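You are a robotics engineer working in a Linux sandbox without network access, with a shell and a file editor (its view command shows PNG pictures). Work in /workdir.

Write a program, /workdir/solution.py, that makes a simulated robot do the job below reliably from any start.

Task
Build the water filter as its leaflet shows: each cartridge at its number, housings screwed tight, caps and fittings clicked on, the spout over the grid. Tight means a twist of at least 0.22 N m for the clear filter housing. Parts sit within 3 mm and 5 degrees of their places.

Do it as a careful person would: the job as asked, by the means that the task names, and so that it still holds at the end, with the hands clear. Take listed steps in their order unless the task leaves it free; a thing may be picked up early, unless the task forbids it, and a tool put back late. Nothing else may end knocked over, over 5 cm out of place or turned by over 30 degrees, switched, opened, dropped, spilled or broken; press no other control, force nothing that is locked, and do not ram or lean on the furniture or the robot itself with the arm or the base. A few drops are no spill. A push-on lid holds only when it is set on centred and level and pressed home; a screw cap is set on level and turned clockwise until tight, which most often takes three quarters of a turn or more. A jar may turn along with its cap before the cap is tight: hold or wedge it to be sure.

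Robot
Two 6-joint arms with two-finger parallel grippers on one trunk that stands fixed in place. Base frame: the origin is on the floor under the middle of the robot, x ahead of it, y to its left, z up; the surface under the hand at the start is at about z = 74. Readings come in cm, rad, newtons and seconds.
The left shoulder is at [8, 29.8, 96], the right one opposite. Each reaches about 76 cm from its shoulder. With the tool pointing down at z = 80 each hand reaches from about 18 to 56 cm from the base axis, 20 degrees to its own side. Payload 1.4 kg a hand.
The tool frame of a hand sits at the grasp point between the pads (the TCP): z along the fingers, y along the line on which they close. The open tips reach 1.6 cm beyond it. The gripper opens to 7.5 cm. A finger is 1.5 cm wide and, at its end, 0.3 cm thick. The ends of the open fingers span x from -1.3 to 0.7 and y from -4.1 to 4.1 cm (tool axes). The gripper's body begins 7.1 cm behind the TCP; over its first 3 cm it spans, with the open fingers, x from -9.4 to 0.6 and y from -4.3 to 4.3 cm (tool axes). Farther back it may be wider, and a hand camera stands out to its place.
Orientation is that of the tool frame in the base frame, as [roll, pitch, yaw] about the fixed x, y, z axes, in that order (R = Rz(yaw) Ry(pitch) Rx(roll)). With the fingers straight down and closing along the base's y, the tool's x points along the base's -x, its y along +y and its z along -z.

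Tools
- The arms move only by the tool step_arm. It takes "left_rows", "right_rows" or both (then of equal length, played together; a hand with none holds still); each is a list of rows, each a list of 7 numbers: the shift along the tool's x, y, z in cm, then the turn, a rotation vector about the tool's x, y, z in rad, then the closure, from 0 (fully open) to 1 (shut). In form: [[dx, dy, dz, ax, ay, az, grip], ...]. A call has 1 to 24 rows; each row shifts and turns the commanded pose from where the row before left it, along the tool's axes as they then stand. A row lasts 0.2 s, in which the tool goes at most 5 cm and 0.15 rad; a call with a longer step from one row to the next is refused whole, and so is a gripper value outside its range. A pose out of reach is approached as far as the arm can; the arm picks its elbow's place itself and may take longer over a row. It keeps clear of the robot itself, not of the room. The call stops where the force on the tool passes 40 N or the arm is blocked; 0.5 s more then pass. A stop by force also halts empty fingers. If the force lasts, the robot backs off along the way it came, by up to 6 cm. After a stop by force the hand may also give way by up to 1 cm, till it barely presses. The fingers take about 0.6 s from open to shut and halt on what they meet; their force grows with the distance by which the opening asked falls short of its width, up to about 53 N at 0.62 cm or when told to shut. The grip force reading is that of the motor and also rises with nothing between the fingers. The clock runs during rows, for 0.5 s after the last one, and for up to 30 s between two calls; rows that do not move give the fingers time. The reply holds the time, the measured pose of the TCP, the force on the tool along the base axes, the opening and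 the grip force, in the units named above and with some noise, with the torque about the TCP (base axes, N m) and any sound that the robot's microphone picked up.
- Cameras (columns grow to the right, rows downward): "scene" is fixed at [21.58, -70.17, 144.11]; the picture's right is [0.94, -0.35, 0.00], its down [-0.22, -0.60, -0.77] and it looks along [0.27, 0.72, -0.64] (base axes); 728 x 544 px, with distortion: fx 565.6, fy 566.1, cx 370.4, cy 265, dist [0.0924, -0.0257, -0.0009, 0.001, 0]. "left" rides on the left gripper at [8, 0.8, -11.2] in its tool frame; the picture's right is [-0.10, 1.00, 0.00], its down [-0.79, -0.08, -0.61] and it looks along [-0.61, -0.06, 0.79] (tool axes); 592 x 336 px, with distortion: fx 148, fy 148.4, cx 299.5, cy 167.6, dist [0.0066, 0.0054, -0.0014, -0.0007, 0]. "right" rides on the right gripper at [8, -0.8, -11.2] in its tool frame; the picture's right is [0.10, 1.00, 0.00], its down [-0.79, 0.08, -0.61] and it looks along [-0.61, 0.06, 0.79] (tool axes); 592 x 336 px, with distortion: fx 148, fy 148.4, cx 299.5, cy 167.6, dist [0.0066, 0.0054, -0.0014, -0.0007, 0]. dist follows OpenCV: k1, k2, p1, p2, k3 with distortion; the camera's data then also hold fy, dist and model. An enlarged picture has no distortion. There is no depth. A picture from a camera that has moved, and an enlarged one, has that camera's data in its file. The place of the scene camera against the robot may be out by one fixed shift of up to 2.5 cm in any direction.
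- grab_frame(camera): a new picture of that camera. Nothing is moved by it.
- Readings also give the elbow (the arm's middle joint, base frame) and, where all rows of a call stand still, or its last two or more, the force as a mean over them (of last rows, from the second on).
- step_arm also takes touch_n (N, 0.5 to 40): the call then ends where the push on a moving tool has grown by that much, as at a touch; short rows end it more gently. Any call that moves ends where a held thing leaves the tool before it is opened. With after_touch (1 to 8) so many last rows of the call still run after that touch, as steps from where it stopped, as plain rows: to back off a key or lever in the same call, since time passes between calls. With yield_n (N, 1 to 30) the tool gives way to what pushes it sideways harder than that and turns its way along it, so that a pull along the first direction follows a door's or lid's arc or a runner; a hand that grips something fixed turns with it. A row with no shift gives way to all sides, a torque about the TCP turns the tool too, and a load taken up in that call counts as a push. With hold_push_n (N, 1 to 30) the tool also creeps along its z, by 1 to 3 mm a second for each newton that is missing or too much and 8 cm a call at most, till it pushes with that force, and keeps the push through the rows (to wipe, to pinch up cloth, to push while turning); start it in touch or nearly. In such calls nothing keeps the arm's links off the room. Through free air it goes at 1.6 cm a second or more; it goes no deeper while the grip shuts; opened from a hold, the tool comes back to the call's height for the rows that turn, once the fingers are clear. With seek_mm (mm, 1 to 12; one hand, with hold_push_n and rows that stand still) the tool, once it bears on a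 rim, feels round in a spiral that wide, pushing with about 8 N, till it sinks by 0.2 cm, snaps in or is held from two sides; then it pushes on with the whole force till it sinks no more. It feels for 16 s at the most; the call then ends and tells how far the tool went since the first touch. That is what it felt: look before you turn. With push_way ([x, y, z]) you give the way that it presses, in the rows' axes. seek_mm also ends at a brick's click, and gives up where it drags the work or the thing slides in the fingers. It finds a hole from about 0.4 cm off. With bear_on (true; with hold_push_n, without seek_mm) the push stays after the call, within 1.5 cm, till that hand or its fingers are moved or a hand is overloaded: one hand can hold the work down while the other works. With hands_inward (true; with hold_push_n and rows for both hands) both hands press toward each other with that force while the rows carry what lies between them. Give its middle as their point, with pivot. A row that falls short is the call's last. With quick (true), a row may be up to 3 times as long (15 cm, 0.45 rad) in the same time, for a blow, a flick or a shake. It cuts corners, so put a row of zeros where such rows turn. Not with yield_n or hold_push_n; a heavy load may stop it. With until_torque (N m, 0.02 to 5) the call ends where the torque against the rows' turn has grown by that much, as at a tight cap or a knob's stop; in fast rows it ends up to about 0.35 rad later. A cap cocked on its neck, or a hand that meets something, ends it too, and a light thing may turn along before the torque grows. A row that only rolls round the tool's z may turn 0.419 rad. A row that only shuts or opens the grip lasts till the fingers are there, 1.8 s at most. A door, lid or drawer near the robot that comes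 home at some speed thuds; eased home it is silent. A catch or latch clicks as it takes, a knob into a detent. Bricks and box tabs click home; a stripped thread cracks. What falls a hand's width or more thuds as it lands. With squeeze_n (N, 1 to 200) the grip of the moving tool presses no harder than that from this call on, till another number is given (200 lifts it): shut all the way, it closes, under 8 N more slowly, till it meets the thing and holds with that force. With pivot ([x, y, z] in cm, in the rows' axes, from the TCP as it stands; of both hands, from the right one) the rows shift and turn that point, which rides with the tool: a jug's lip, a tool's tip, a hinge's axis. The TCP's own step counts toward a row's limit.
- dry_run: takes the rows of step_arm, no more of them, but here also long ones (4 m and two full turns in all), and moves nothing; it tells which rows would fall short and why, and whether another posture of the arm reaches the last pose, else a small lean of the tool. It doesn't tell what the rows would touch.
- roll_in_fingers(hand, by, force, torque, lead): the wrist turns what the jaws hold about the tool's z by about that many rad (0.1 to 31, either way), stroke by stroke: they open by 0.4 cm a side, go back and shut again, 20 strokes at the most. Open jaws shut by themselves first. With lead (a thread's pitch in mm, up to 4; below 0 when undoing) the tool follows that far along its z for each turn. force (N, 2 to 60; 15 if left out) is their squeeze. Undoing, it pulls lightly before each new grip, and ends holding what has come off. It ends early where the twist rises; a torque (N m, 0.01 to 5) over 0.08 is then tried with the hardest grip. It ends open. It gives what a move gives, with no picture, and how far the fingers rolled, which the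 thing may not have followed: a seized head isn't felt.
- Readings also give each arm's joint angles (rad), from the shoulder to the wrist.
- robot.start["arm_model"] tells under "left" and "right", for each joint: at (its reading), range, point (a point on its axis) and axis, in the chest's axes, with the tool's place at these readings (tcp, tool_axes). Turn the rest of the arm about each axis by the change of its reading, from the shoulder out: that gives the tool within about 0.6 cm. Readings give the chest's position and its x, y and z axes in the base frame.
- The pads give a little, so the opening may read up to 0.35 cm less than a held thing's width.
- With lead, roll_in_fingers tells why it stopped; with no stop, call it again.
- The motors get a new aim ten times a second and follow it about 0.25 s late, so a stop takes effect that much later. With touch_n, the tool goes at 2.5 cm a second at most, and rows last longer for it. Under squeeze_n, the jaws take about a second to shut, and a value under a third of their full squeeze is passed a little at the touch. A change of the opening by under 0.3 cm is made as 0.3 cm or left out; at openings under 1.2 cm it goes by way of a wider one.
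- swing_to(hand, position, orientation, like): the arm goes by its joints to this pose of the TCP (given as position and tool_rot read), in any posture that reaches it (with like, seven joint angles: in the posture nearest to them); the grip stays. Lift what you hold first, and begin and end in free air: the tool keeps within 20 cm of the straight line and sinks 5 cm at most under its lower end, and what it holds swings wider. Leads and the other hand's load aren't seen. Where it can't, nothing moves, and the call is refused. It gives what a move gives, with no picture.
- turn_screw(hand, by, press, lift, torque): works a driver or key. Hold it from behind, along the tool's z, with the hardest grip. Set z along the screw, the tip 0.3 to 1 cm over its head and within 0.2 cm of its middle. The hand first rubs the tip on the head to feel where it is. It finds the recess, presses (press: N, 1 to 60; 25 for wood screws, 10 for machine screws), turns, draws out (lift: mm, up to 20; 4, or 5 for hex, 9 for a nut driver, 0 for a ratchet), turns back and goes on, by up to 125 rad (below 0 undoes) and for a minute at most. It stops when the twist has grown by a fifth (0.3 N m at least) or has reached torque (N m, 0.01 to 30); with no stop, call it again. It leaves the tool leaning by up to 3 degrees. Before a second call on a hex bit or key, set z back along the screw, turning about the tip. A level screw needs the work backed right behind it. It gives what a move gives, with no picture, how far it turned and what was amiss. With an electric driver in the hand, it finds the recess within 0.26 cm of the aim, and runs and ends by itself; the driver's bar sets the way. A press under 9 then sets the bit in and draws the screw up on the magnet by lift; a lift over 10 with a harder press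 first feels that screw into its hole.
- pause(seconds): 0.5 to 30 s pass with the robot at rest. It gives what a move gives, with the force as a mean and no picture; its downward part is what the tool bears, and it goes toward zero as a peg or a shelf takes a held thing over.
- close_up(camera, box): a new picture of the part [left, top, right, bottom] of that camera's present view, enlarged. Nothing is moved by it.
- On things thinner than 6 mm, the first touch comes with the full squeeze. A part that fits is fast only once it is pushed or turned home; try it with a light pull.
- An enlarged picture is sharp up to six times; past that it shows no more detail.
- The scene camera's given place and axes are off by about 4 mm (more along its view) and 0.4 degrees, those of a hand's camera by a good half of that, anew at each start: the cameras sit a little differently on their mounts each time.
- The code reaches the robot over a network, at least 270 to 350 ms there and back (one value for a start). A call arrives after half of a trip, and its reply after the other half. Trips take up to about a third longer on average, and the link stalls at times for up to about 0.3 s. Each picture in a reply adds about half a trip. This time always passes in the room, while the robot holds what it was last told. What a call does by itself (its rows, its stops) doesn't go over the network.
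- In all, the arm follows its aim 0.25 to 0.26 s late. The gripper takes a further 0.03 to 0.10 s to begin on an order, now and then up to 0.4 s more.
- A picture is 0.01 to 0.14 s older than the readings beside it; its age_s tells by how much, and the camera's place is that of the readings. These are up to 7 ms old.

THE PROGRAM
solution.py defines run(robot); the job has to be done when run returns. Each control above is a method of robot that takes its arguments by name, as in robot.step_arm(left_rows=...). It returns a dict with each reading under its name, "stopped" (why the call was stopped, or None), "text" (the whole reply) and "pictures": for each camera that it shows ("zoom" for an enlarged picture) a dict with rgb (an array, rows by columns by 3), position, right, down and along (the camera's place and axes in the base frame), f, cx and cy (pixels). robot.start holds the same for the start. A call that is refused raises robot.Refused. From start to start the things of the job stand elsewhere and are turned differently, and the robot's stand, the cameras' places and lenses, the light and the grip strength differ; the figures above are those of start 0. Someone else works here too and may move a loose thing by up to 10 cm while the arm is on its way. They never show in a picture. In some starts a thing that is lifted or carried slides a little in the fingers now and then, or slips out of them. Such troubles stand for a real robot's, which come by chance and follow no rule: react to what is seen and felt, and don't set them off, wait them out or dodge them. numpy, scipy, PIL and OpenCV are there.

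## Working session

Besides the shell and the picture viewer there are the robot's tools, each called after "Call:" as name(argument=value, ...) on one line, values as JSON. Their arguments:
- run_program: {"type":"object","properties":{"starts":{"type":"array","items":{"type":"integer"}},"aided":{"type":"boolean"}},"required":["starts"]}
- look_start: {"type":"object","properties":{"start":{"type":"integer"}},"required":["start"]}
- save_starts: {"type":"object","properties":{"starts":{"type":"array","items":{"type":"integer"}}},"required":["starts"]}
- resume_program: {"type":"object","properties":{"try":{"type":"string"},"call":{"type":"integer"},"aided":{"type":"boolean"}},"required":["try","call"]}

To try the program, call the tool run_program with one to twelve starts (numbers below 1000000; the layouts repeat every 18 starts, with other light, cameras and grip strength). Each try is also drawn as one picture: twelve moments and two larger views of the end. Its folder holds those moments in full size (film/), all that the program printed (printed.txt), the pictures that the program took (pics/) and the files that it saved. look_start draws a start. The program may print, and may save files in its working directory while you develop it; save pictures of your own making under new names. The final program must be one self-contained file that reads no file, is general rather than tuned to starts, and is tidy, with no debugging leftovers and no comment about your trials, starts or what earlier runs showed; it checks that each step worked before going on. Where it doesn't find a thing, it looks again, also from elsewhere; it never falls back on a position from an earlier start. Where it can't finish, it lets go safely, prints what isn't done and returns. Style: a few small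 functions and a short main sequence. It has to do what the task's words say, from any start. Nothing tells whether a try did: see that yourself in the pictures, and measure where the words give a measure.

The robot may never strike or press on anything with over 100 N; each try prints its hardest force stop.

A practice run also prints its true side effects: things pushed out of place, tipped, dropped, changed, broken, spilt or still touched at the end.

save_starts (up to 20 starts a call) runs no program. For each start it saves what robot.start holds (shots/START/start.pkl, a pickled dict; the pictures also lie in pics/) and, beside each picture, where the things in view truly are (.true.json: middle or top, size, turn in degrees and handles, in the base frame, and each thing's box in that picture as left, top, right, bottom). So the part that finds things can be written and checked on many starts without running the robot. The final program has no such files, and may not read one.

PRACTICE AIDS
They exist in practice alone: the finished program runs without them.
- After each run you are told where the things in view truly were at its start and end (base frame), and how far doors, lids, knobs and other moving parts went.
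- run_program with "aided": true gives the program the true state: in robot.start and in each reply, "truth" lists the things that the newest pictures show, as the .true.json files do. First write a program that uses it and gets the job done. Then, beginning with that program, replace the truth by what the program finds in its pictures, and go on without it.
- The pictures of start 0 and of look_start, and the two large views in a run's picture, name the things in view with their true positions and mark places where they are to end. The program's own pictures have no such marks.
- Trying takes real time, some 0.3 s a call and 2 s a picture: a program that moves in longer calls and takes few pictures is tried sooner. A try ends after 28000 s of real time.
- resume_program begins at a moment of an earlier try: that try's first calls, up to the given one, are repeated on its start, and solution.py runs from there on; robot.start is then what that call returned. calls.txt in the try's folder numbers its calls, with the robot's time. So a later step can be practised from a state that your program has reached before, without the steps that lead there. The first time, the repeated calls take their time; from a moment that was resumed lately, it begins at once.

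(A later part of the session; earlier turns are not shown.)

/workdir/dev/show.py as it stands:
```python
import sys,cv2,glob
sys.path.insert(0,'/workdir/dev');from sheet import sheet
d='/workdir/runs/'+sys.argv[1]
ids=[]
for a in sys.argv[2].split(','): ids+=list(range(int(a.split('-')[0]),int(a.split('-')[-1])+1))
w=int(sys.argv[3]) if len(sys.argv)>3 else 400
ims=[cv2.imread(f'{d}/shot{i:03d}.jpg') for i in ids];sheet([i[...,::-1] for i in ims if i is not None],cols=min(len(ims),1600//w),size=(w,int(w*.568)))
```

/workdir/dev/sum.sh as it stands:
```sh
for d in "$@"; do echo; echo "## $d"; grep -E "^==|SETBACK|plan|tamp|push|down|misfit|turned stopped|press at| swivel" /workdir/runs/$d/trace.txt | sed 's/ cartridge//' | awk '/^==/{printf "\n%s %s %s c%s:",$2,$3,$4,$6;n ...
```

Call:
run_program(starts=[102,103,106,108,111,117])

```text
start 102: the program ran to its end; ended at 2623 s after 1357 calls; force stops 0; side effects: none; picture: runs/043_start102/film.png
truly, at the start (base frame, cm): red seal ring middle [59.4, -14.5, 76.0], turned -95.0 degrees; white filter cartridge middle [48.2, 36.6, 79.1], turned -148.0 degrees; red seal ring middle [58.7, -22.9, 76.0], turned -95.0 degrees; black filter cartridge middle [32.6, 30.4, 79.1], turned -72.0 degrees; red seal ring middle [58.0, -31.3, 76.0], turned -95.0 degrees; orange filter cartridge middle [46.5, 25.8, 79.1], turned -140.0 degrees; grey drip dish middle [35.3, -14.0, 74.8], turned 54.0 degrees; steel drip grid middle [34.7, -26.0, 75.1], turned 160.0 degrees; blue end cap middle [29.2, 11.8, 74.7], turned -169.0 degrees; clear filter housing middle [57.7, 25.8, 76.9], turned 86.0 degrees; blue end cap middle [40.2, 30.0, 74.7], turned -140.0 degrees; clear filter housing middle [56.5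, 34.5, 79.8], turned -90.0 degrees; blue end cap middle [40.9, 40.0, 74.7], turned -24.0 degrees; clear filter housing middle [70.1, 42.3, 76.9], turned -73.0 degrees; curved spout middle [50.2, -18.8, 76.1], turned 150.0 degrees; black flow knob middle [45.9, -31.5, 75.2], turned 59.0 degrees
truly, at the end (base frame, cm): red seal ring middle [52.6, 15.5, 77.6], turned -136.0 degrees; white filter cartridge middle [52.6, 15.4, 82.5], turned -168.0 degrees; red seal ring middle [52.5, 6.6, 77.6], turned -104.0 degrees; black filter cartridge middle [52.5, 6.6, 82.5], turned -95.0 degrees; red seal ring middle [52.4, -2.1, 77.6], turned -113.0 degrees; orange filter cartridge middle [52.5, -2.2, 82.5], turned -161.0 degrees; grey drip dish middle [44.0, 9.7, 78.2], turned 90.0 degrees; steel drip grid middle [44.1, 9.8, 78.9], turned -91.0 degrees; blue end cap middle [52.5, 6.6, 87.6], turned -150.0 degrees; clear filter housing middle [52.6, 15.4, 83.7], turned -112.0 degrees; blue end cap middle [52.6, 15.4, 87.6], turned -56.0 degrees; clear filter housing middle [52.5, 6.6, 83.7], turned 46.0 degrees; blue end cap middle [52.5, -2.2, 87.6], turned -18.0 degrees; clear filter housing middle [52.5, -2.2, 83.7], turned 23.0 degrees; curved spout middle [44.0, 14.0, 84.0], turned -90.0 degrees; black flow knob middle [43.9, 1.5, 78.6], turned 147.0 degrees
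housing: it does not stay on
housing: the fingers did not get round it
The water filter is built.

start 103: the program ran to its end; ended at 2721 s after 1448 calls; force stops 0; side effects: none; picture: runs/043_start103/film.png
truly, at the start (base frame, cm): red seal ring middle [57.0, -17.9, 76.0], turned -90.0 degrees; white filter cartridge middle [37.1, 32.2, 79.1], turned -160.0 degrees; red seal ring middle [57.0, -26.3, 76.0], turned -90.0 degrees; black filter cartridge middle [44.0, 38.5, 79.1], turned -86.0 degrees; red seal ring middle [57.0, -34.7, 76.0], turned -90.0 degrees; orange filter cartridge middle [49.2, 21.0, 79.1], turned -93.0 degrees; grey drip dish middle [37.2, -23.5, 74.8], turned 177.0 degrees; steel drip grid middle [48.3, -35.1, 75.1], turned -93.0 degrees; blue end cap middle [30.4, 4.8, 74.7], turned 114.0 degrees; clear filter housing middle [57.9, 19.9, 79.8], turned -82.0 degrees; blue end cap middle [31.2, 15.6, 74.7], turned -111.0 degrees; clear filter housing middle [59.2, 27.8, 76.9], turned 54.0 degrees; blue end cap middle [28.9, 28.0, 74.7], turned 103.0 degrees; clear filter housing middle [56.6, 40.4, 76.9], turned -106.0 degrees; curved spout middle [46.1, -14.4, 75.2], turned 62.0 degrees; black flow knob middle [34.1, -8.6, 75.2], turned 126.0 degrees
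truly, at the end (base frame, cm): red seal ring middle [52.5, 1.7, 77.6], turned -83.0 degrees; white filter cartridge middle [52.6, 10.5, 82.5], turned 178.0 degrees; red seal ring middle [52.6, 10.4, 77.6], turned -92.0 degrees; black filter cartridge middle [52.6, 1.7, 82.5], turned -129.0 degrees; red seal ring middle [52.6, -7.1, 77.6], turned -35.0 degrees; orange filter cartridge middle [52.6, -7.1, 82.5], turned -121.0 degrees; grey drip dish middle [43.9, 4.7, 78.2], turned 90.0 degrees; steel drip grid middle [43.9, 4.7, 78.9], turned 91.0 degrees; blue end cap middle [52.6, 10.5, 87.6], turned -171.0 degrees; clear filter housing middle [52.6, 10.5, 83.7], turned -29.0 degrees; blue end cap middle [52.6, 1.7, 87.6], turned -83.0 degrees; clear filter housing middle [52.6, 1.7, 83.7], turned 25.0 degrees; blue end cap middle [52.6, -7.1, 87.6], turned 16.0 degrees; clear filter housing middle [52.5, -7.1, 83.7], turned -53.0 degrees; curved spout middle [44.0, 9.0, 84.0], turned -89.0 degrees; black flow knob middle [44.0, -3.5, 78.6], turned 178.0 degrees
ring: the fingers did not get round it
cap: it does not go in
spout: it does not go in
The water filter is built.

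start 106: the program ran to its end; ended at 2738 s after 1370 calls; force stops 0; side effects: none; picture: runs/043_start106/film.png
truly, at the start (base frame, cm): red seal ring middle [64.5, -12.5, 76.0], turned -101.0 degrees; white filter cartridge middle [39.2, 21.0, 79.1], turned -74.0 degrees; red seal ring middle [62.9, -20.7, 76.0], turned -101.0 degrees; black filter cartridge middle [44.8, 43.1, 79.1], turned 150.0 degrees; red seal ring middle [61.3, -29.0, 76.0], turned -101.0 degrees; orange filter cartridge middle [49.5, 25.7, 79.1], turned 157.0 degrees; grey drip dish middle [37.7, -11.2, 74.8], turned -39.0 degrees; steel drip grid middle [36.8, -30.4, 75.1], turned 52.0 degrees; blue end cap middle [33.8, 13.6, 74.7], turned -26.0 degrees; clear filter housing middle [62.7, 25.9, 76.9], turned -175.0 degrees; blue end cap middle [35.6, 27.3, 74.7], turned 52.0 degrees; clear filter housing middle [61.5, 34.5, 79.8], turned -90.0 degrees; blue end cap middle [42.1, 32.4, 74.7], turned -58.0 degrees; clear filter housing middle [58.1, 45.0, 76.9], turned -32.0 degrees; curved spout middle [47.2, -21.2, 75.2], turned -11.0 degrees; black flow knob middle [49.9, -32.2, 75.2], turned -105.0 degrees
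truly, at the end (base frame, cm): red seal ring middle [57.6, 15.4, 77.6], turned -156.0 degrees; white filter cartridge middle [57.7, 15.4, 82.5], turned -68.0 degrees; red seal ring middle [57.5, 6.7, 77.6], turned -114.0 degrees; black filter cartridge middle [57.6, 6.6, 82.5], turned 106.0 degrees; red seal ring middle [57.5, -2.2, 77.6], turned -116.0 degrees; orange filter cartridge middle [57.5, -2.2, 82.5], turned 128.0 degrees; grey drip dish middle [49.0, 9.8, 78.2], turned 90.0 degrees; steel drip grid middle [49.0, 9.8, 78.9], turned 90.0 degrees; blue end cap middle [57.6, 6.6, 87.6], turned -20.0 degrees; clear filter housing middle [57.5, -2.2, 83.7], turned -26.0 degrees; blue end cap middle [57.5, -2.2, 87.6], turned -8.0 degrees; clear filter housing middle [57.6, 15.4, 83.7], turned 57.0 degrees; blue end cap middle [57.7, 15.4, 87.6], turned -73.0 degrees; clear filter housing middle [57.6, 6.6, 83.7], turned 57.0 degrees; curved spout middle [49.1, 14.0, 84.0], turned -90.0 degrees; black flow knob middle [48.9, 1.5, 78.6], turned -63.0 degrees
cap: it is not seen where it should be
The water filter is built.

start 108: the program ran to its end; ended at 2753 s after 1454 calls; force stops 0; side effects: none; picture: runs/043_start108/film.png
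truly, at the start (base frame, cm): red seal ring middle [57.2, -20.2, 76.0], turned -87.0 degrees; white filter cartridge middle [43.6, 26.3, 79.1], turned 63.0 degrees; red seal ring middle [57.5, -28.6, 76.0], turned -87.0 degrees; black filter cartridge middle [47.0, 35.1, 79.1], turned 24.0 degrees; red seal ring middle [57.9, -37.0, 76.0], turned -87.0 degrees; orange filter cartridge middle [36.3, 21.2, 79.1], turned -160.0 degrees; grey drip dish middle [32.1, 7.4, 74.8], turned -131.0 degrees; steel drip grid middle [32.3, -30.7, 75.1], turned -113.0 degrees; blue end cap middle [32.1, 27.7, 74.7], turned -169.0 degrees; clear filter housing middle [55.0, 21.2, 76.9], turned 89.0 degrees; blue end cap middle [27.1, 19.1, 74.7], turned 35.0 degrees; clear filter housing middle [56.0, 30.4, 79.8], turned -76.0 degrees; blue end cap middle [40.2, 37.8, 74.7], turned -174.0 degrees; clear filter housing middle [56.5, 38.3, 79.8], turned -90.0 degrees; curved spout middle [49.6, -23.6, 76.1], turned -57.0 degrees; black flow knob middle [35.2, -1.8, 75.2], turned -105.0 degrees
truly, at the end (base frame, cm): red seal ring middle [53.0, 10.6, 77.6], turned -124.0 degrees; white filter cartridge middle [53.1, 10.5, 82.5], turned 41.0 degrees; red seal ring middle [52.7, 1.8, 77.6], turned 15.0 degrees; black filter cartridge middle [52.8, 1.7, 82.5], turned -11.0 degrees; red seal ring middle [52.6, -7.0, 77.6], turned -24.0 degrees; orange filter cartridge middle [52.5, -7.0, 82.5], turned 176.0 degrees; grey drip dish middle [44.4, 5.0, 78.2], turned -91.0 degrees; steel drip grid middle [44.3, 5.0, 79.0], turned -91.0 degrees; blue end cap middle [53.1, 10.5, 87.6], turned 177.0 degrees; clear filter housing middle [53.0, 10.5, 83.7], turned -42.0 degrees; blue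 end cap middle [52.5, -7.0, 87.6], turned 5.0 degrees; clear filter housing middle [52.8, 1.7, 83.7], turned 43.0 degrees; blue end cap middle [52.8, 1.7, 87.6], turned 78.0 degrees; clear filter housing middle [52.5, -7.1, 83.7], turned 36.0 degrees; curved spout middle [44.4, 9.3, 84.0], turned -91.0 degrees; black flow knob middle [44.0, -3.2, 78.6], turned -56.0 degrees
cap: it is not seen where it should be
housing: it does not stay on
The water filter is built.

start 111: the program ran to its end; ended at 1798 s after 1102 calls; force stops 0; side effects: none; picture: runs/043_start111/film.png
truly, at the start (base frame, cm): red seal ring middle [47.0, -7.9, 76.0], turned -90.0 degrees; white filter cartridge middle [33.4, 41.5, 79.1], turned 36.0 degrees; red seal ring middle [47.0, -16.3, 76.0], turned -90.0 degrees; black filter cartridge middle [32.2, 48.3, 79.1], turned 141.0 degrees; red seal ring middle [47.0, -24.7, 76.0], turned -90.0 degrees; orange filter cartridge middle [33.9, 30.1, 79.1], turned 49.0 degrees; grey drip dish middle [21.3, -13.7, 74.8], turned -64.0 degrees; steel drip grid middle [28.8, -27.0, 75.1], turned -17.0 degrees; blue end cap middle [24.1, 31.0, 74.7], turned 81.0 degrees; clear filter housing middle [48.6, 31.2, 76.9], turned 47.0 degrees; blue end cap middle [22.1, 37.5, 74.7], turned 76.0 degrees; clear filter housing middle [51.1, 39.7, 79.8], turned -103.0 degrees; blue end cap middle [18.0, 44.3, 74.7], turned -35.0 degrees; clear filter housing middle [48.6, 50.2, 76.9], turned -27.0 degrees; curved spout middle [36.8, -4.8, 75.4], turned 69.0 degrees; black flow knob middle [51.5, 1.2, 75.2], turned 87.0 degrees
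truly, at the end (base frame, cm): red seal ring middle [42.5, 20.5, 77.6], turned -36.0 degrees; white filter cartridge middle [42.4, 20.5, 82.5], turned 0.0 degrees; red seal ring middle [42.6, 11.7, 77.6], turned -85.0 degrees; black filter cartridge middle [42.5, 11.7, 82.5], turned 78.0 degrees; red seal ring middle [42.5, 2.9, 77.6], turned -96.0 degrees; orange filter cartridge middle [42.5, 2.9, 82.5], turned 25.0 degrees; grey drip dish middle [21.3, -13.7, 74.8], turned -64.0 degrees; steel drip grid middle [28.8, -27.0, 75.1], turned -17.0 degrees; blue end cap middle [33.4, 30.7, 74.7], turned 29.0 degrees; clear filter housing middle [48.6, 31.2, 76.9], turned 47.0 degrees; blue end cap middle [42.4, 20.5, 87.6], turned -46.0 degrees; clear filter housing middle [51.1, 39.7, 79.8], turned -103.0 degrees; blue end cap middle [42.5, 11.7, 87.6], turned 173.0 degrees; clear filter housing middle [48.6, 50.2, 76.9], turned -27.0 degrees; curved spout middle [36.8, -4.8, 75.4], turned 69.0 degrees; black flow knob middle [51.5, 1.2, 75.2], turned 87.0 degrees
cap: the arm did not get there
cap: it does not go in
cap: it does not go in
cap: it does not go in
cap: it does not go in
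cap: it does not go in
cap: it does not go in

start 117: the program ran to its end; ended at 2591 s after 1275 calls; force stops 0; side effects: none; picture: runs/043_start117/film.png
truly, at the start (base frame, cm): red seal ring middle [48.9, -18.0, 76.0], turned -96.0 degrees; white filter cartridge middle [36.2, 32.1, 79.1], turned 130.0 degrees; red seal ring middle [48.1, -26.3, 76.0], turned -96.0 degrees; black filter cartridge middle [44.1, 32.1, 79.1], turned -110.0 degrees; red seal ring middle [47.3, -34.7, 76.0], turned -96.0 degrees; orange filter cartridge middle [30.9, 22.7, 79.1], turned 165.0 degrees; grey drip dish middle [21.1, -9.9, 74.8], turned 59.0 degrees; steel drip grid middle [34.9, -37.6, 75.1], turned -173.0 degrees; blue end cap middle [21.4, 9.1, 74.7], turned 67.0 degrees; clear filter housing middle [42.9, 21.5, 76.9], turned -154.0 degrees; blue end cap middle [20.3, 26.1, 74.7], turned -80.0 degrees; clear filter housing middle [55.2, 28.3, 76.9], turned 164.0 degrees; blue end cap middle [27.2, 37.3, 74.7], turned 39.0 degrees; clear filter housing middle [59.3, 41.4, 76.9], turned -46.0 degrees; curved spout middle [38.4, -21.8, 75.9], turned -136.0 degrees; black flow knob middle [24.1, -18.5, 75.2], turned 157.0 degrees
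truly, at the end (base frame, cm): red seal ring middle [42.5, 10.6, 77.6], turned -89.0 degrees; white filter cartridge middle [42.6, 10.5, 82.5], turned 90.0 degrees; red seal ring middle [42.5, 1.7, 77.6], turned -29.0 degrees; black filter cartridge middle [42.5, 1.7, 82.5], turned -163.0 degrees; red seal ring middle [42.4, -7.1, 77.6], turned -87.0 degrees; orange filter cartridge middle [42.4, -7.1, 82.5], turned 136.0 degrees; grey drip dish middle [34.0, 4.7, 78.2], turned -90.0 degrees; steel drip grid middle [33.9, 4.7, 78.9], turned -90.0 degrees; blue end cap middle [42.6, 10.5, 87.6], turned 104.0 degrees; clear filter housing middle [42.5, 10.5, 83.7], turned -82.0 degrees; blue end cap middle [42.5, 1.7, 87.6], turned -51.0 degrees; clear filter housing middle [42.5, 1.7, 83.7], turned -21.0 degrees; blue end cap middle [42.4, -7.1, 87.6], turned -73.0 degrees; clear filter housing middle [42.4, -7.1, 83.7], turned -35.0 degrees; curved spout middle [33.9, 9.1, 84.0], turned -90.0 degrees; black flow knob middle [33.8, -3.4, 78.6], turned -156.0 degrees
solution.py:1270: RuntimeWarning: invalid value encountered in arccos
  say('  turn', arms[arm].name, np.degrees(angles[length + 1]), 'of', np.degrees(angle), 'cost', costs[length, arm, turn, index], 'lean', np.degrees(np.arccos(-grasps.frames[index][2, 2])), grasps.frames[index][2, 3])  # dev
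spout: it has not clicked
spout: it is not seen where it should be
The water filter is built.
```

```bash
cd /workdir; bash dev/sum.sh 043_start111; grep -h -E "PROBE result|seat turn| seat #" runs/043_start*/trace.txt | paste - - - | cut -c1-230 | head -80
```

```text
## 043_start111
 P(l 12.65 st)
0 ring 0 c90: P(l 4.27) [0.36 0.09 0.01 0. ]
1 ring 0 c119: P(r 4.18) [0.55 0.25 0.05 0. ]
2 ring 0 c150: P(r 3.57) [0.38 0.04 0.03 0. ]
3 white 0 c176: P(l 2.46) d d [0.44 0.84 0.13 0. ]
4 black 0 c217: P(l 2.7) d d [0.1 0.69 0.07 0. ]
5 orange 0 c254: P(l 2.74) d d [0.7 0.74 0.19 0. ]
6 cap 0 c289: P(l 3.64) << the arm did not get there c 302>>
6 cap 1 c307: P(l 3.76) d p21 p24 p30 [1.14 0.85 0.03 0. ]
7 cap 0 c350: P(l 4.22) d d d d d d d << it does not go in c 465>>
7 cap 1 c474: P(l 4.16) d p23 [0.21 0.6 0. 0. ]
8 cap 0 c526: P(l 5.21) d d d d d d d << it does not go in c 627>>
8 cap 1 c636: P(l 5.15) d d d d d d d << it does not go in c 742>>
8 cap 2 c752: P(l 5.34) d d d d d d d << it does not go in c 851>>
8 cap 3 c861: P(l 5.22) d d d d d d d << it does not go in c 974>>
8 cap 4 c983: P(l 5.46) d d d d d d d << it does not go in c 1093>>
8 cap 5 c1102:
  seat #208 cap sup 0.17 n 16 d [ 0.6 -0.1  0.3] mm tilt 0.2	   seat turn 2 -179.67 was -179.67 [ 0.56 -0.1   1.29]	PROBE result empty cap False
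  seat #236 cap sup 0.95 n 59 d [ 0.   0.  -0.7] mm tilt 0.2	   seat turn 2 14.78 was 14.8 [-0.02  0.04  0.25]	PROBE result full cap True
  seat #323 housing sup 0.27 n 190 d [ -3.5  -1.3 -18.7] mm tilt 3.0	   seat turn 2 130.72 was 82.64 [ -0.73  -0.15 -15.23]	PROBE result empty housing False
  seat #375 housing sup 0.57 n 717 d [-0.5 -0.2 -1.9] mm tilt 0.4	   seat turn 3 -45.01 was -45.09 [-0.88 -0.38  1.47]	PROBE result full housing True
  seat #529 elbow sup 0.16 n 50 d [-2.5 -4.2  2.1] mm tilt 0.4	   seat turn 4 -98.27 was -56.78 [0.29 0.25 4.28]	PROBE result empty elbow False
  seat #567 elbow sup 0.71 n 184 d [-0.2 -0.4 -0.2] mm tilt 0.8	   seat turn 3 -160.18 was -164.05 [ 0.17 -0.03  1.92]	  seat #591 elbow sup 0.76 n 256 d [ 0.4 -0.3 -0.2] mm tilt 0.8
   seat turn 4 -41.14 was -42.49 [ 0.14 -0.37  1.95]	  seat #615 elbow sup 0.74 n 199 d [ 0.4  0.  -0.2] mm tilt 0.9	   seat turn 3 1.25 was -0.58 [ 0.25 -0.23  1.97]
  seat #638 elbow sup 0.77 n 156 d [ 0.2  0.  -1.7] mm tilt 1.4	   seat turn 3 0.37 was 1.01 [ 0.3  -0.33  0.38]	PROBE result full elbow True
  seat #646 knob sup 0.06 n 10 d [0.1 0.1 8.7] mm tilt 0.1	   seat turn 3 164.22 was 164.22 [ 0.12  0.08 10.91]	PROBE result empty knob False
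  seat #684 knob sup 0.76 n 109 d [ 0.2 -0.1 -2.2] mm tilt 0.3	   seat turn 4 -74.8 was -74.92 [ 0.17 -0.19  0.09]	PROBE result full knob True
  seat #695 spout sup 0.15 n 126 d [-21.5   1.8  -0.6] mm tilt 2.6	   seat turn 3 -37.65 was -85.89 [-0.35 -1.1   2.99]	PROBE result empty spout False
  seat #747 spout sup 0.67 n 668 d [ 0.1 -0.6 -1.2] mm tilt 0.4	   seat turn 4 -117.1 was -119.66 [0.82 0.12 1.17]	  seat #778 spout sup 0.62 n 688 d [-0.1 -0.6 -0.6] mm tilt 0.2
   seat turn 4 -17.45 was -16.85 [ 0.32 -0.44  1.79]	  seat #816 spout sup 0.68 n 556 d [-0.2 -0.3 -2. ] mm tilt 0.3	   seat turn 4 0.19 was 0.23 [ 0.14 -0.17  0.3 ]
PROBE result full spout True	  seat #279 cap sup 0.14 n 12 d [-0.4 -0.1 -1.4] mm tilt 0.1	   seat turn 3 4.25 was 4.25 [-0.42 -0.09 -0.35]
  seat #307 cap sup 0.24 n 21 d [-0.4  0.3 -2.1] mm tilt 0.1	   seat turn 3 -169.86 was -169.84 [-0.38  0.29 -1.06]	PROBE result empty cap False
  seat #336 cap sup 0.94 n 57 d [-0.1  0.1 -0.5] mm tilt 0.1	   seat turn 2 -149.92 was -149.88 [-0.12  0.08  0.46]	PROBE result full cap True
  seat #415 housing sup 0.31 n 379 d [ 0.3 -1.3 -0.9] mm tilt 0.9	   seat turn 4 63.64 was -80.98 [-0.13 -0.49  2.46]	PROBE result empty housing False
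  seat #472 housing sup 0.54 n 793 d [-0.3 -0.3 -2.9] mm tilt 0.7	   seat turn 4 -70.89 was -70.83 [-0.9   0.09  0.45]	PROBE result full housing True
  seat #570 elbow sup 0.11 n 17 d [ 1.2 -2.4  0.8] mm tilt 0.2	   seat turn 2 -45.48 was 5.6 [-0.23  0.01  3.02]	PROBE result empty elbow False
  seat #595 elbow sup 0.77 n 116 d [ 0.1  0.3 -0.3] mm tilt 0.1	   seat turn 2 135.48 was 135.13 [0.06 0.26 1.97]	  seat #616 elbow sup 0.79 n 116 d [-0.1  0.2 -0.7] mm tilt 0.6
   seat turn 2 0.66 was 0.37 [-0.04  0.1   1.52]	  seat #635 elbow sup 0.80 n 114 d [ 0.1  0.2 -1.5] mm tilt 0.6	   seat turn 2 0.35 was 0.47 [0.09 0.04 0.7 ]
PROBE result full elbow True	  seat #641 knob sup 0.01 n 1 d [0. 0. 0.] mm tilt 0.0	   seat turn 2 177.74 was 177.74 [0.02 0.02 2.3 ]
PROBE result empty knob False	  seat #666 knob sup 0.70 n 49 d [ 0.2  0.3 -2.4] mm tilt 0.4	   seat turn 2 -120.12 was -120.12 [ 0.19  0.24 -0.17]
PROBE result full knob True	  seat #672 spout sup 0.22 n 127 d [-14.2 -14.1   0.2] mm tilt 0.3	   seat turn 2 24.59 was 105.15 [ 0.11 -0.2   2.55]
PROBE result empty spout False	  seat #742 spout sup 0.25 n 145 d [ 0.6 18.9  5. ] mm tilt 0.4	   seat turn 2 107.94 was 109.89 [0.27 0.09 7.41]
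  seat #776 spout sup 0.73 n 422 d [-0.3  0.3 -0.5] mm tilt 0.2	   seat turn 2 -162.8 was -163.46 [-0.17  0.39  1.67]	  seat #805 spout sup 0.66 n 653 d [0.  0.3 1.1] mm tilt 0.4
   seat turn 4 -15.76 was -16.25 [-0.08 -0.02  3.18]	  seat #844 spout sup 0.72 n 575 d [ 0.  -0.3 -1.6] mm tilt 0.4	   seat turn 3 0.43 was 1.53 [ 0.31 -0.02  0.79]
PROBE result full spout True	  seat #233 cap sup 0.20 n 17 d [ 0.2  0.2 -0.2] mm tilt 0.0	   seat turn 3 5.1 was 5.1 [0.22 0.21 0.79]
PROBE result empty cap False	  seat #280 cap sup 0.92 n 85 d [-0.4 -0.  -0.8] mm tilt 0.2	   seat turn 3 -179.76 was -179.69 [-0.35  0.01  0.17]
PROBE result full cap True	  seat #306 cap sup 0.93 n 133 d [0.3 0.1 0.2] mm tilt 0.1	   seat turn 3 119.93 was 119.91 [0.33 0.06 1.23]
  seat #374 housing sup 0.30 n 226 d [ -6.4   0.  -14.9] mm tilt 5.3	   seat turn 3 -30.25 was 106.9 [ -1.07   0.47 -11.3 ]	PROBE result empty housing False
  seat #429 housing sup 0.54 n 663 d [-0.3  0.2 -2.5] mm tilt 0.4	   seat turn 3 -37.56 was -37.55 [-0.75  0.18  0.92]	PROBE result full housing True
  seat #539 elbow sup 0.16 n 52 d [ 2.8 11.8 -1. ] mm tilt 0.3	   seat turn 4 -171.51 was 25.04 [0.14 0.54 1.24]	PROBE result empty elbow False
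  seat #567 elbow sup 0.71 n 173 d [-0.3  0.2  0.3] mm tilt 0.8	   seat turn 3 117.1 was 118.48 [-0.21  0.42  2.45]	  seat #590 elbow sup 0.73 n 177 d [ 0.3 -0.1  0.4] mm tilt 0.6
   seat turn 3 -0.74 was -1.05 [ 0.22 -0.22  2.59]	  seat #619 elbow sup 0.66 n 176 d [ 0.1  0.4 -1.3] mm tilt 0.3	   seat turn 4 -0.63 was -0.27 [0.18 0.29 0.95]
PROBE result full elbow True	  seat #629 knob sup 0.08 n 13 d [-0.1 -0.1  1.6] mm tilt 0.1	   seat turn 4 -174.91 was -174.91 [-0.11 -0.12  3.85]
PROBE result empty knob False	  seat #668 knob sup 0.83 n 107 d [-0.1 -0.3 -1.7] mm tilt 0.2	   seat turn 4 60.25 was 60.06 [-0.11 -0.33  0.59]
PROBE result full knob True	  seat #677 spout sup 0.15 n 127 d [  4.1 -29.2  -0.4] mm tilt 0.4	   seat turn 3 -53.05 was 59.24 [ 0.07 -0.05  2.03]
PROBE result empty spout False	  seat #714 spout sup 0.70 n 593 d [ 0.2 -0.1 -1. ] mm tilt 0.3	   seat turn 3 -149.44 was -149.2 [-0.06 -0.52  1.34]
  seat #744 spout sup 0.72 n 619 d [ 0.3 -1.  -1. ] mm tilt 0.4	   seat turn 4 -13.08 was -13.19 [ 0.45 -0.67  1.44]	  seat #781 spout sup 0.69 n 555 d [-0.2 -0.7 -1.5] mm tilt 0.1
   seat turn 3 0.37 was 0.73 [ 0.06 -0.66  0.8 ]	PROBE result full spout True	  seat #224 cap sup 0.13 n 12 d [-0.1 -0.  -0.2] mm tilt 0.0
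   seat turn 3 -168.2 was -168.17 [-0.12 -0.04  0.83]	PROBE result empty cap False	  seat #236 cap sup 0.16 n 15 d [-0.2 -0.  -0.6] mm tilt 0.0
   seat turn 3 -167.97 was -167.95 [-0.2  -0.04  0.41]	  seat #268 cap sup 0.85 n 71 d [-0.1 -0.1 -1.7] mm tilt 0.0	   seat turn 3 90.47 was 90.42 [-0.14 -0.07 -0.67]
PROBE result full cap True	  seat #370 housing sup 0.30 n 259 d [ -4.9   1.5 -11.6] mm tilt 3.6	   seat turn 3 179.44 was 179.48 [-1.29  1.07 -8.07]
PROBE result empty housing False	  seat #425 housing sup 0.52 n 639 d [-0.9 -0.1 -2. ] mm tilt 0.2	   seat turn 3 -74.68 was -74.93 [-0.8  -0.16  1.35]
PROBE result full housing True	  seat #570 elbow sup 0.16 n 54 d [-0.1  0.6  4.6] mm tilt 0.5	   seat turn 4 -8.41 was 55.61 [-0.31  0.47  6.75]
PROBE result empty elbow False	  seat #608 elbow sup 0.76 n 193 d [-0.1 -0.1 -0.4] mm tilt 0.4	   seat turn 3 -167.72 was -167.65 [-0.01 -0.04  1.77]
  seat #634 elbow sup 0.72 n 196 d [ 0.1  0.3 -0.5] mm tilt 0.7	   seat turn 4 -55.81 was -56.3 [-0.02  0.24  1.69]	  seat #659 elbow sup 0.77 n 262 d [ 0.   0.3 -0.3] mm tilt 1.3
   seat turn 4 0.3 was -0.16 [ 0.09 -0.05  1.79]	  seat #683 elbow sup 0.78 n 184 d [-0.1 -0.  -1.5] mm tilt 0.5	   seat turn 3 -0.7 was -0.07 [ 0.06 -0.14  0.68]
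PROBE result full elbow True	  seat #692 knob sup 0.10 n 21 d [-0.2  0.1  8. ] mm tilt 0.1	   seat turn 4 -169.84 was -169.83 [-0.17  0.07 10.29]
PROBE result empty knob False	  seat #730 knob sup 0.71 n 78 d [-0.  0. -2.] mm tilt 0.1	   seat turn 3 60.21 was 60.13 [-0.01 -0.01  0.3 ]
PROBE result full knob True	  seat #739 spout sup 0.18 n 138 d [24.7 11.9  0.3] mm tilt 0.4	   seat turn 4 177.88 was 25.8 [-0.06 -0.41  2.37]
PROBE result empty spout False	  seat #846 spout sup 0.66 n 573 d [ 1.3  0.8 -0.4] mm tilt 0.4	   seat turn 4 -166.46 was -163.75 [ 0.25 -0.01  2.07]
  seat #877 spout sup 0.66 n 705 d [-0.1 -0.3 -0.4] mm tilt 0.5	   seat turn 4 -14.5 was -14.32 [0.05 0.25 2.06]	  seat #922 spout sup 0.69 n 602 d [-0.1  0.  -1.8] mm tilt 0.2
   seat turn 4 -0.69 was -0.12 [ 0.05 -0.15  0.4 ]	PROBE result full spout True	  seat #162 cap sup 0.04 n 3 d [-0.1  0.1 -0.1] mm tilt 0.0
   seat turn 2 -175.8 was -175.79 [-0.1   0.1   0.92]	  seat #194 cap sup 0.24 n 22 d [0.1 0.  0.1] mm tilt 0.0	   seat turn 3 -169.08 was -169.08 [0.13 0.03 1.08]
PROBE result empty cap False	  seat #284 cap sup 0.21 n 29 d [-0.3 -0.2  0.5] mm tilt 0.1	   seat turn 3 1.57 was 1.54 [-0.28 -0.22  1.55]
  seat #318 cap sup 0.90 n 111 d [ 0.7  0.2 -1.3] mm tilt 0.5	   seat turn 4 -164.75 was -164.76 [ 0.63  0.16 -0.3 ]	PROBE result full cap True
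  seat #408 cap sup 0.09 n 10 d [-0.3 -0.  -0. ] mm tilt 0.1	   seat turn 4 168.0 was 167.76 [-0.25 -0.02  0.99]	  seat #485 cap sup 0.14 n 17 d [-0.2 -0.2  0.3] mm tilt 0.1
   seat turn 3 164.27 was 164.08 [-0.24 -0.19  1.32]	  seat #545 cap sup 0.14 n 14 d [-0.2  0.1  0. ] mm tilt 0.0	   seat turn 3 178.48 was 177.27 [-0.17  0.14  1.05]
  seat #633 cap sup 0.10 n 13 d [ 0.3 -0.4  0.1] mm tilt 0.2	   seat turn 3 -166.38 was -166.36 [ 0.29 -0.37  1.12]	  seat #180 cap sup 0.14 n 17 d [-0.4 -0.2 -0.8] mm tilt 0.1
   seat turn 4 170.21 was 170.21 [-0.42 -0.2   0.19]	PROBE result empty cap False	  seat #219 cap sup 0.87 n 105 d [-0.1 -0.3 -1. ] mm tilt 0.2
   seat turn 4 -135.43 was -135.38 [-0.08 -0.29  0.03]	PROBE result full cap True	  seat #304 housing sup 0.23 n 389 d [-0.  -0.2 -0.1] mm tilt 0.3
   seat turn 4 -2.48 was -36.94 [0.2  0.05 3.31]	PROBE result empty housing False	  seat #365 housing sup 0.50 n 895 d [-0.3 -0.3 -1.8] mm tilt 0.5
   seat turn 4 -3.82 was -3.85 [-0.72 -0.09  1.59]	PROBE result full housing True	  seat #474 elbow sup 0.14 n 48 d [-4.1 11.5  1.3] mm tilt 0.1
   seat turn 4 -162.39 was 81.2 [-0.03 -0.18  3.49]	PROBE result empty elbow False	  seat #527 elbow sup 0.69 n 168 d [-0.  -0.3 -0.1] mm tilt 0.7
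   seat turn 3 -116.9 was -116.02 [-0.15 -0.23  2.07]	  seat #550 elbow sup 0.74 n 173 d [ 0.3  0.1 -0.1] mm tilt 0.7	   seat turn 3 -43.5 was -44.09 [0.12 0.11 2.04]
  seat #574 elbow sup 0.76 n 208 d [ 0.2  0.2 -0. ] mm tilt 0.6	   seat turn 4 -0.61 was 0.29 [0.23 0.05 2.17]	  seat #604 elbow sup 0.81 n 245 d [ 0.3  0.2 -1.3] mm tilt 0.4
   seat turn 4 1.55 was 0.78 [0.29 0.09 0.89]	PROBE result full elbow True	  seat #613 knob sup 0.10 n 17 d [0.1 0.1 4.3] mm tilt 0.0
   seat turn 3 -166.05 was -166.05 [0.09 0.1  6.57]	PROBE result empty knob False	  seat #650 knob sup 0.79 n 119 d [ 0.4  0.1 -2.4] mm tilt 0.3
   seat turn 4 60.97 was 60.86 [ 0.39  0.09 -0.11]	PROBE result full knob True	  seat #659 spout sup 0.18 n 149 d [-12.3 -21.9  -0.1] mm tilt 2.2
   seat turn 3 28.78 was -32.72 [ 0.68 -0.52  2.94]	PROBE result empty spout False	  seat #707 spout sup 0.69 n 760 d [ 0.3  0.8 -0.8] mm tilt 0.1
   seat turn 4 -134.88 was -134.21 [0.11 0.71 1.4 ]	  seat #738 spout sup 0.61 n 635 d [ 0.2 -0.3 -1.3] mm tilt 0.6	   seat turn 4 -25.56 was -26.55 [ 0.47 -0.28  0.98]
  seat #785 spout sup 0.64 n 643 d [10.1  0.6 -0.9] mm tilt 0.4	   seat turn 4 18.52 was -0.54 [ 0.19 -0.57  1.5 ]	  seat #823 spout sup 0.63 n 649 d [-0.1 -0.3 -2.4] mm tilt 0.7
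   seat turn 4 0.36 was 0.5 [0.32 0.44 0.24]	PROBE result full spout True	
```

```bash
cd /workdir; awk '/^== 6 cap 0/,/^== 8 cap 1/' runs/043_start111/trace.txt | grep -v "base by" | cut -c1-170 | head -190
```

```text
== 6 cap 0 c 289 t 582.5
   wall 15.4 cpu 3.4 {'step_arm': 5.4, 'close_up': 2.3} MB 355
  inspect #153 cap sup 0.73 n 36 ov 0.72 d [ 0.2  0.5 -1.9] mm tilt 1.4
  plan left 3.64 1.93  lean 7.0 7.0 w 3
  part0/1 #155 cap sup 0.88 n 41 d [ 3.  -0.7  1.6] mm tilt 0.0
   at [ 0.52 -1.81  1.1 ] 
   grasp 2.83 3
  part0/1 #156 cap sup 0.92 n 28 d [-0.5  0.2  0.1] mm tilt 0.4
!! SETBACK the arm did not get there c 302
  find base #157  sup 0.77 n 1882 d [1.9 1.5 0.3] mm tilt 0.2
== 6 cap 1 c 307 t 622.8
   wall 15.9 cpu 3.4 {'step_arm': 5.8, 'close_up': 2.4} MB 355
  seat #162 cap sup 0.04 n 3 d [-0.1  0.1 -0.1] mm tilt 0.0
   seat turn 2 -175.8 was -175.79 [-0.1   0.1   0.92]
  inspect #164 cap sup 0.70 n 34 ov 0.72 d [ 0.5  2.5 -2.3] mm tilt 1.8
  plan left 3.76 1.68  lean 6.0 7.0 w 3
  part0/1 #166 cap sup 0.93 n 43 d [-0.   0.3  2.1] mm tilt 0.0
   at [ 1.42 -0.56 -1.55] 
   grasp 2.83 3
  part0/1 #167 cap sup 0.94 n 29 d [ 0.3 -0.3  0.8] mm tilt 0.4
  part0/1 #171 cap sup 0.83 n 51 d [ 1.3 -0.1 -0.4] mm tilt 1.0
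   off 2 [ 0.61 -4.15 21.73] [-1.8 -0.4 -0.1] c 331
  part0/1 #176 cap sup 0.88 n 55 d [ 0.3 -0.3 -0.9] mm tilt 0.1
   off 0 [-1.33  1.24 -0.43] [ 0.2  0.3 -0.3] c 335
  part0/1 #181 cap sup 0.87 n 54 d [ 0.5 -0.4 -0.5] mm tilt 0.2
   down -0.3 [1.42 0.7  3.78] 0.6 [-2.5, 1.8, -1.1] c 341
   push [0.8, 0.7, 21.7] [43.31 19.18 86.73] None
   push [-0.1, 0.9, 24.8] [42.95 19.16 86.33] None
   push [1.8, 2.9, 30.2] [42.85 19.1  86.01] None
  part1/2 #187 cap sup 0.83 n 48 d [-0.6 -1.  -0.8] mm tilt 0.0
  misfit [1.14 0.85 0.03 0.  ]
== 7 cap 0 c 350 t 703.9
   wall 17.5 cpu 3.7 {'step_arm': 6.8, 'close_up': 2.7} MB 355
PROBE empty cap
  seat #194 cap sup 0.24 n 22 d [0.1 0.  0.1] mm tilt 0.0
   seat turn 3 -169.08 was -169.08 [0.13 0.03 1.08]
PROBE result empty cap False
  inspect #197 cap sup 0.43 n 39 ov 0.70 d [  45.5   10.6 -170.2] mm tilt 2.2
  inspect #199 cap sup 0.62 n 30 ov 0.59 d [ 1.5  2.1 -8. ] mm tilt 0.5
  plan left 4.22 2.15  lean 7.0 7.0 w 3
  part0/1 #201 cap sup 0.87 n 40 d [2.8 2.4 3.5] mm tilt 0.0
   at [1.53 0.34 0.24] 
   grasp 2.83 3
  part0/1 #202 cap sup 0.98 n 28 d [ 0.7 -0.2  0.8] mm tilt 0.5
  part0/1 #206 cap sup 0.89 n 41 d [ 0.5 -0.2 -0.5] mm tilt 0.5
   off 2 [ 0.5   4.29 22.04] [ 0.5 -0.6 -0.8] c 378
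  part0/1 #211 cap sup 0.80 n 37 d [0.7 0.4 0.2] mm tilt 0.6
   off 0 [0.49 0.9  0.31] [ 0.8  0.  -0.1] c 383
  part0/1 #216 cap sup 0.98 n 46 d [ 0.8 -0.1 -0.8] mm tilt 0.6
   down -0.3 [ 3.01 -0.21 10.5 ] 1.3 [-4.4, 1.0, -1.0] c 388
  part0/1 #221 cap sup 0.82 n 39 d [0.5 0.1 0.2] mm tilt 0.4
   off 0 [-0.38  0.97  1.63] [ 1.  -0.2 -0. ] c 393
  part0/1 #226 cap sup 0.79 n 37 d [ 0.4 -0.3 -0. ] mm tilt 0.2
   down -0.3 [0.26 0.62 9.74] 0.9 [2.7, -1.8, 4.2] c 401
  part0/1 #231 cap sup 0.96 n 45 d [ 0.9 -0.1 -0.4] mm tilt 0.5
   off 0 [ 0.06 -0.12 -1.66] [ 0.1 -0.5 -0.1] c 408
  part0/1 #236 cap sup 0.96 n 44 d [ 2.  -1.1  0.1] mm tilt 1.1
   down -0.3 [ 4.05 -1.01 10.03] 1.8 [-2.3, 1.3, -1.5] c 412
  part0/1 #241 cap sup 0.93 n 44 d [ 0.7 -0.1 -1.1] mm tilt 0.3
   off 0 [-0.09 -0.59 -2.61] [0.  0.3 0. ] c 419
  part0/1 #246 cap sup 0.96 n 45 d [-0.1  0.4  0.1] mm tilt 0.5
   down -0.3 [1.4  2.74 9.58] 0.5 [-3.9, 2.9, -0.2] c 427
  part0/1 #251 cap sup 0.86 n 40 d [ 0.9  0.  -0. ] mm tilt 0.6
   off 0 [-0.08  0.73 -0.24] [ 0.5 -0.1  0.1] c 432
  part0/1 #256 cap sup 0.98 n 46 d [ 0.7  0.1 -0.3] mm tilt 0.2
   down -0.3 [-0.1   1.01  9.97] 1.1 [-3.7, 2.5, -0.2] c 437
  part0/1 #261 cap sup 0.95 n 45 d [ 0.1 -0.4 -0.4] mm tilt 0.4
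   off 0 [-0.05 -0.89 -0.03] [-0.3 -0.1 -0. ] c 442
  part0/1 #266 cap sup 0.96 n 45 d [ 0.6 -0.2 -0.3] mm tilt 0.6
   down -0.3 [-0.04 -3.48  9.31] 1.2 [-2.8, 1.1, -0.6] c 447
  part0/1 #271 cap sup 0.94 n 44 d [-0.2  0.3  0.3] mm tilt 0.2
   off 0 [-2.9  -0.1   0.67] [0.1 0.9 0.1] c 454
  part0/1 #276 cap sup 0.93 n 43 d [ 0.5  0.1 -1. ] mm tilt 0.2
   down -0.3 [ 3.92 -4.78  9.03] 0.8 [-0.9, 0.3, 0.6] c 464
!! SETBACK it does not go in c 465
  find base #278  sup 0.78 n 1903 d [2.6 3.8 0.1] mm tilt 0.2
== 7 cap 1 c 474 t 896.8
   wall 21.9 cpu 4.3 {'step_arm': 9.1, 'close_up': 3.9} MB 355
  seat #284 cap sup 0.21 n 29 d [-0.3 -0.2  0.5] mm tilt 0.1
   seat turn 3 1.57 was 1.54 [-0.28 -0.22  1.55]
  inspect #287 cap sup 0.54 n 26 ov 0.71 d [ 1.4  1.  -3.2] mm tilt 1.1
  plan left 4.16 1.86  lean 7.0 7.0 w 3
  part1/2 #289 cap sup 0.71 n 32 d [-1.3  1.2  5.6] mm tilt 0.3
   at [ 1.64 -0.53  0.52] 
   grasp 2.87 3
  part0/1 #290 cap sup 0.88 n 24 d [0.  0.4 0.2] mm tilt 0.4
  part0/1 #295 cap sup 0.86 n 45 d [ 1.8 -0.8  0.2] mm tilt 1.4
   off 2 [-1.95  0.83 20.04] [1.2 0.7 0.1] c 500
  part0/1 #300 cap sup 0.89 n 47 d [ 0.6 -0.2 -0.2] mm tilt 0.2
   off 0 [-0.52  0.43  0.91] [ 0.3 -0.1  0.1] c 505
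  part0/1 #305 cap sup 0.92 n 49 d [ 0.9 -0.5 -0.2] mm tilt 0.4
   down -0.3 [0.88 0.53 0.94] 0.3 [-2.5, 1.7, 0.4] c 511
   push [-1.1, 1.2, 23.7] [42.98 10.51 86.48] None
  part0/1 #310 cap sup 0.90 n 52 d [ 0.2  0.1 -0.6] mm tilt 0.0
  misfit [0.21 0.6  0.   0.  ]
PROBE full cap
  seat #318 cap sup 0.90 n 111 d [ 0.7  0.2 -1.3] mm tilt 0.5
   seat turn 4 -164.75 was -164.76 [ 0.63  0.16 -0.3 ]
PROBE result full cap True
== 8 cap 0 c 526 t 986.0
   wall 23.5 cpu 4.5 {'step_arm': 10.2, 'close_up': 4.3} MB 355
  inspect #322 cap sup 0.66 n 33 ov 0.69 d [ 2.  -0.4 -3.8] mm tilt 4.0
  plan left 5.21 2.4  lean 14.0 14.0 w 3
  part0/1 #324 cap sup 0.81 n 39 d [-1.4  0.7  3. ] mm tilt 0.1
   at [-1.25  0.28  0.38] 
   grasp 2.83 3
  part0/1 #325 cap sup 0.88 n 28 d [-0.4  0.8  0.2] mm tilt 0.7
  part1/2 #329 cap sup 0.73 n 36 d [0.1 0.4 1.8] mm tilt 3.1
   off 2 [ 1.55  0.97 24.58] [ 0.1 -3.7  0.2] c 542
  part1/2 #334 cap sup 0.94 n 48 d [ 0.6 -1.2 -4.2] mm tilt 2.2
   off 0 [-2.73  0.05 -1.52] [-0.3  2.3 -0.1] c 547
  part0/1 #339 cap sup 0.73 n 36 d [ 0.6 -0.   0.6] mm tilt 0.8
   down -0.3 [ 1.67 -1.76  9.21] 2.4 [-2.7, 2.3, 0.6] c 554
  part0/1 #344 cap sup 0.73 n 35 d [ 0.5 -0.1 -0.2] mm tilt 0.7
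   off 0 [-0.96  0.08  0.99] [ 0.2 -0.9  0.1] c 559
  part0/1 #349 cap sup 0.81 n 38 d [ 0.2  0.3 -0.6] mm tilt 0.8
   down -0.3 [ 2.17 -1.66 10.68] 0.9 [-3.5, 3.3, -1.1] c 565
  part0/1 #354 cap sup 0.82 n 41 d [ 0.8 -0.5 -0.2] mm tilt 0.4
   off 0 [-0.87 -0.99 -1.37] [ 0.4 -0.3  0.1] c 571
  part0/1 #359 cap sup 0.89 n 45 d [ 0.6  0.  -0.3] mm tilt 0.7
   down -0.3 [ 3.91 -1.31  9.86] 0.1 [-3.8, 2.7, -1.4] c 577
  part0/1 #364 cap sup 0.90 n 44 d [ 0.6 -0.7 -0.1] mm tilt 0.4
   off 0 [-1.02  1.21 -2.33] [ 0.3 -0.3 -0.4] c 583
  part0/1 #369 cap sup 0.90 n 43 d [ 0.6  0.3 -0.2] mm tilt 0.4
   down -0.3 [3.   0.24 9.91] 0.3 [-4.1, 2.8, -0.2] c 588
  part0/1 #374 cap sup 0.88 n 46 d [ 1.5 -0.3  0.1] mm tilt 0.3
   off 0 [ 0.06 -2.04 -1.72] [-0.2 -0.4 -0. ] c 593
  part0/1 #379 cap sup 0.90 n 47 d [ 0.5  0.4 -0.2] mm tilt 0.3
   down -0.3 [ 0.25 -0.02 10.59] 0.5 [-2.9, 1.8, -0.6] c 599
  part0/1 #384 cap sup 0.91 n 46 d [ 0.5 -0.1 -0. ] mm tilt 0.4
   off 0 [-0.54 -1.57 -1.26] [-0.3 -0.3  0. ] c 605
  part0/1 #389 cap sup 0.91 n 47 d [ 0.7  0.  -0.3] mm tilt 0.6
   down -0.3 [ 0.88 -3.92 10.28] 1.1 [-3.4, 1.6, -0.2] c 612
  part0/1 #394 cap sup 0.89 n 47 d [ 1.  -0.4  0.1] mm tilt 0.2
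   off 0 [-1.3  -0.21 -0.3 ] [-0.3  0.6 -0.1] c 618
  part0/1 #399 cap sup 0.87 n 42 d [ 0.7  0.4 -0.3] mm tilt 0.4
   down -0.3 [ 2.37 -4.03 10.26] 1.0 [-3.3, 2.0, -0.4] c 626
!! SETBACK it does not go in c 627
  find base #401  sup 0.79 n 1906 d [2.7 3.5 0.5] mm tilt 0.1
== 8 cap 1 c 636 t 1137.1
```

```bash
cd /workdir; awk '$1>=296 && $1<=304' runs/043_start111/calls.log | cut -c1-420; echo; awk '$1>=378 && $1<=402' runs/043_start111/calls.log | cut -c1-420; echo;  awk '$1>=500 && $1<=512' runs/043_start111/calls.log | cut -c1-420; python dev/show.py 043_start111 209,210,211,212,214,215,216,217 600
```

```text
296 606.5 step_arm left rows 16 {} p [23.4, 31.38, 79.75] F [-0.9, -0.2, 1.1] w 4.27 None | 
298 609.5 step_arm left rows 4 {'touch_n': 18} p [23.72, 31.1, 75.76] F [0.4, 0.6, 0.7] w 4.27 None | 
299 610.8 step_arm left rows 1 {'squeeze_n': 200} p [23.88, 31.1, 75.74] F [0.0, 0.1, 0.9] w 2.83 None | 
300 613.0 step_arm left rows 4 {'touch_n': 18} p [24.05, 30.98, 78.89] F [-0.3, 0.7, -1.4] w 2.83 None | 
302 616.4 step_arm left rows 19 {} p [29.3, 29.34, 93.31] F [-2.0, -0.4, -1.6] w 0.0 stopped in row 10 (left hand): the held thing left the tool; the commanded pose is now the measured one | heard: thud stopped in row 10 (left hand): the held thing left the tool; the commanded pose is now the measured one
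303 617.6 step_arm left rows 1 {'squeeze_n': 200} p [29.28, 29.29, 93.3] F [0.3, 0.1, -0.5] w 1.29 None | 
304 620.2 step_arm left rows 4 {'touch_n': 18} p [29.24, 29.44, 97.26] F [0.4, -1.2, -1.1] w 1.29 None | 

379 768.7 step_arm left rows 3 {'touch_n': 16} p [42.33, 12.33, 90.05] F [-0.6, 0.0, 0.3] w 2.83 None | 
380 770.0 step_arm left rows 2 {'touch_n': 16} p [42.62, 12.67, 89.9] F [-1.8, 0.7, 0.3] w 2.83 None | 
384 774.8 step_arm left rows 1 {} p [42.58, 12.63, 89.89] F [0.6, -0.1, 0.7] w 2.83 None | 
385 776.3 step_arm left rows 3 {'touch_n': 10} p [42.73, 12.51, 89.81] F [-4.4, 1.0, -1.0] w 2.83 stopped in row 3 (left hand): the force on the tool changed by as much as was asked; the commanded pose now lies on the row's line, as far along as the tool got | stopped in row 3 (left hand): the force on the tool changed by as much as was asked; the commanded pose now lies on the row's line, as far along as the tool go
389 780.9 step_arm left rows 3 {} p [42.71, 12.45, 91.85] F [1.4, 0.0, -1.3] w 2.83 None | 
390 782.7 step_arm left rows 3 {'touch_n': 16} p [42.45, 12.68, 90.08] F [0.0, -0.6, 0.8] w 2.83 None | 
394 787.7 step_arm left rows 1 {} p [42.5, 12.62, 90.01] F [-1.4, 0.6, 0.3] w 2.83 None | 
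395 788.8 step_arm left rows 1 {} p [42.51, 12.66, 89.92] F [-3.8, 1.1, 0.1] w 2.83 None | 
396 789.8 step_arm left rows 1 {} p [42.47, 12.61, 89.93] F [-2.1, -0.8, 0.1] w 2.83 None | 
397 790.9 step_arm left rows 1 {} p [42.56, 12.58, 89.98] F [-2.6, 1.1, -0.4] w 2.83 None | 
398 792.5 step_arm left rows 3 {'touch_n': 10} p [42.55, 12.62, 89.72] F [2.7, -1.8, 4.2] w 2.83 stopped in row 3 (left hand): the force on the tool changed by as much as was asked; the commanded pose now lies on the row's line, as far along as the tool got | stopped in row 3 (left hand): the force on the tool changed by as much as was asked; the commanded pose now lies on the row's line, as far along as the tool got
402 797.5 step_arm left rows 3 {} p [42.71, 12.53, 91.7] F [0.2, 0.2, -1.7] w 2.83 None | 

501 958.0 step_arm left rows 3 {'touch_n': 16} p [42.76, 12.66, 89.62] F [0.8, -0.5, 0.7] w 2.87 None | 
502 959.3 step_arm left rows 2 {'touch_n': 16} p [42.97, 12.62, 89.8] F [-1.7, 2.1, -1.9] w 2.87 None | 
506 963.1 step_arm left rows 1 {} p [42.97, 12.62, 89.8] F [-2.2, 1.3, -0.4] w 2.87 None | 
507 964.7 step_arm left rows 3 {'touch_n': 10} p [42.95, 12.7, 88.56] F [-0.8, -1.5, 8.6] w 2.87 None | 
508 965.8 step_arm left rows 1 {} p [42.98, 12.7, 88.66] F [-2.5, 1.7, 0.4] w 2.87 None | 
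512 970.2 step_arm left rows 5 {} p [42.53, 12.65, 88.12] F [-1.1, 1.2, 23.7] w 2.87 None | heard: snap
```

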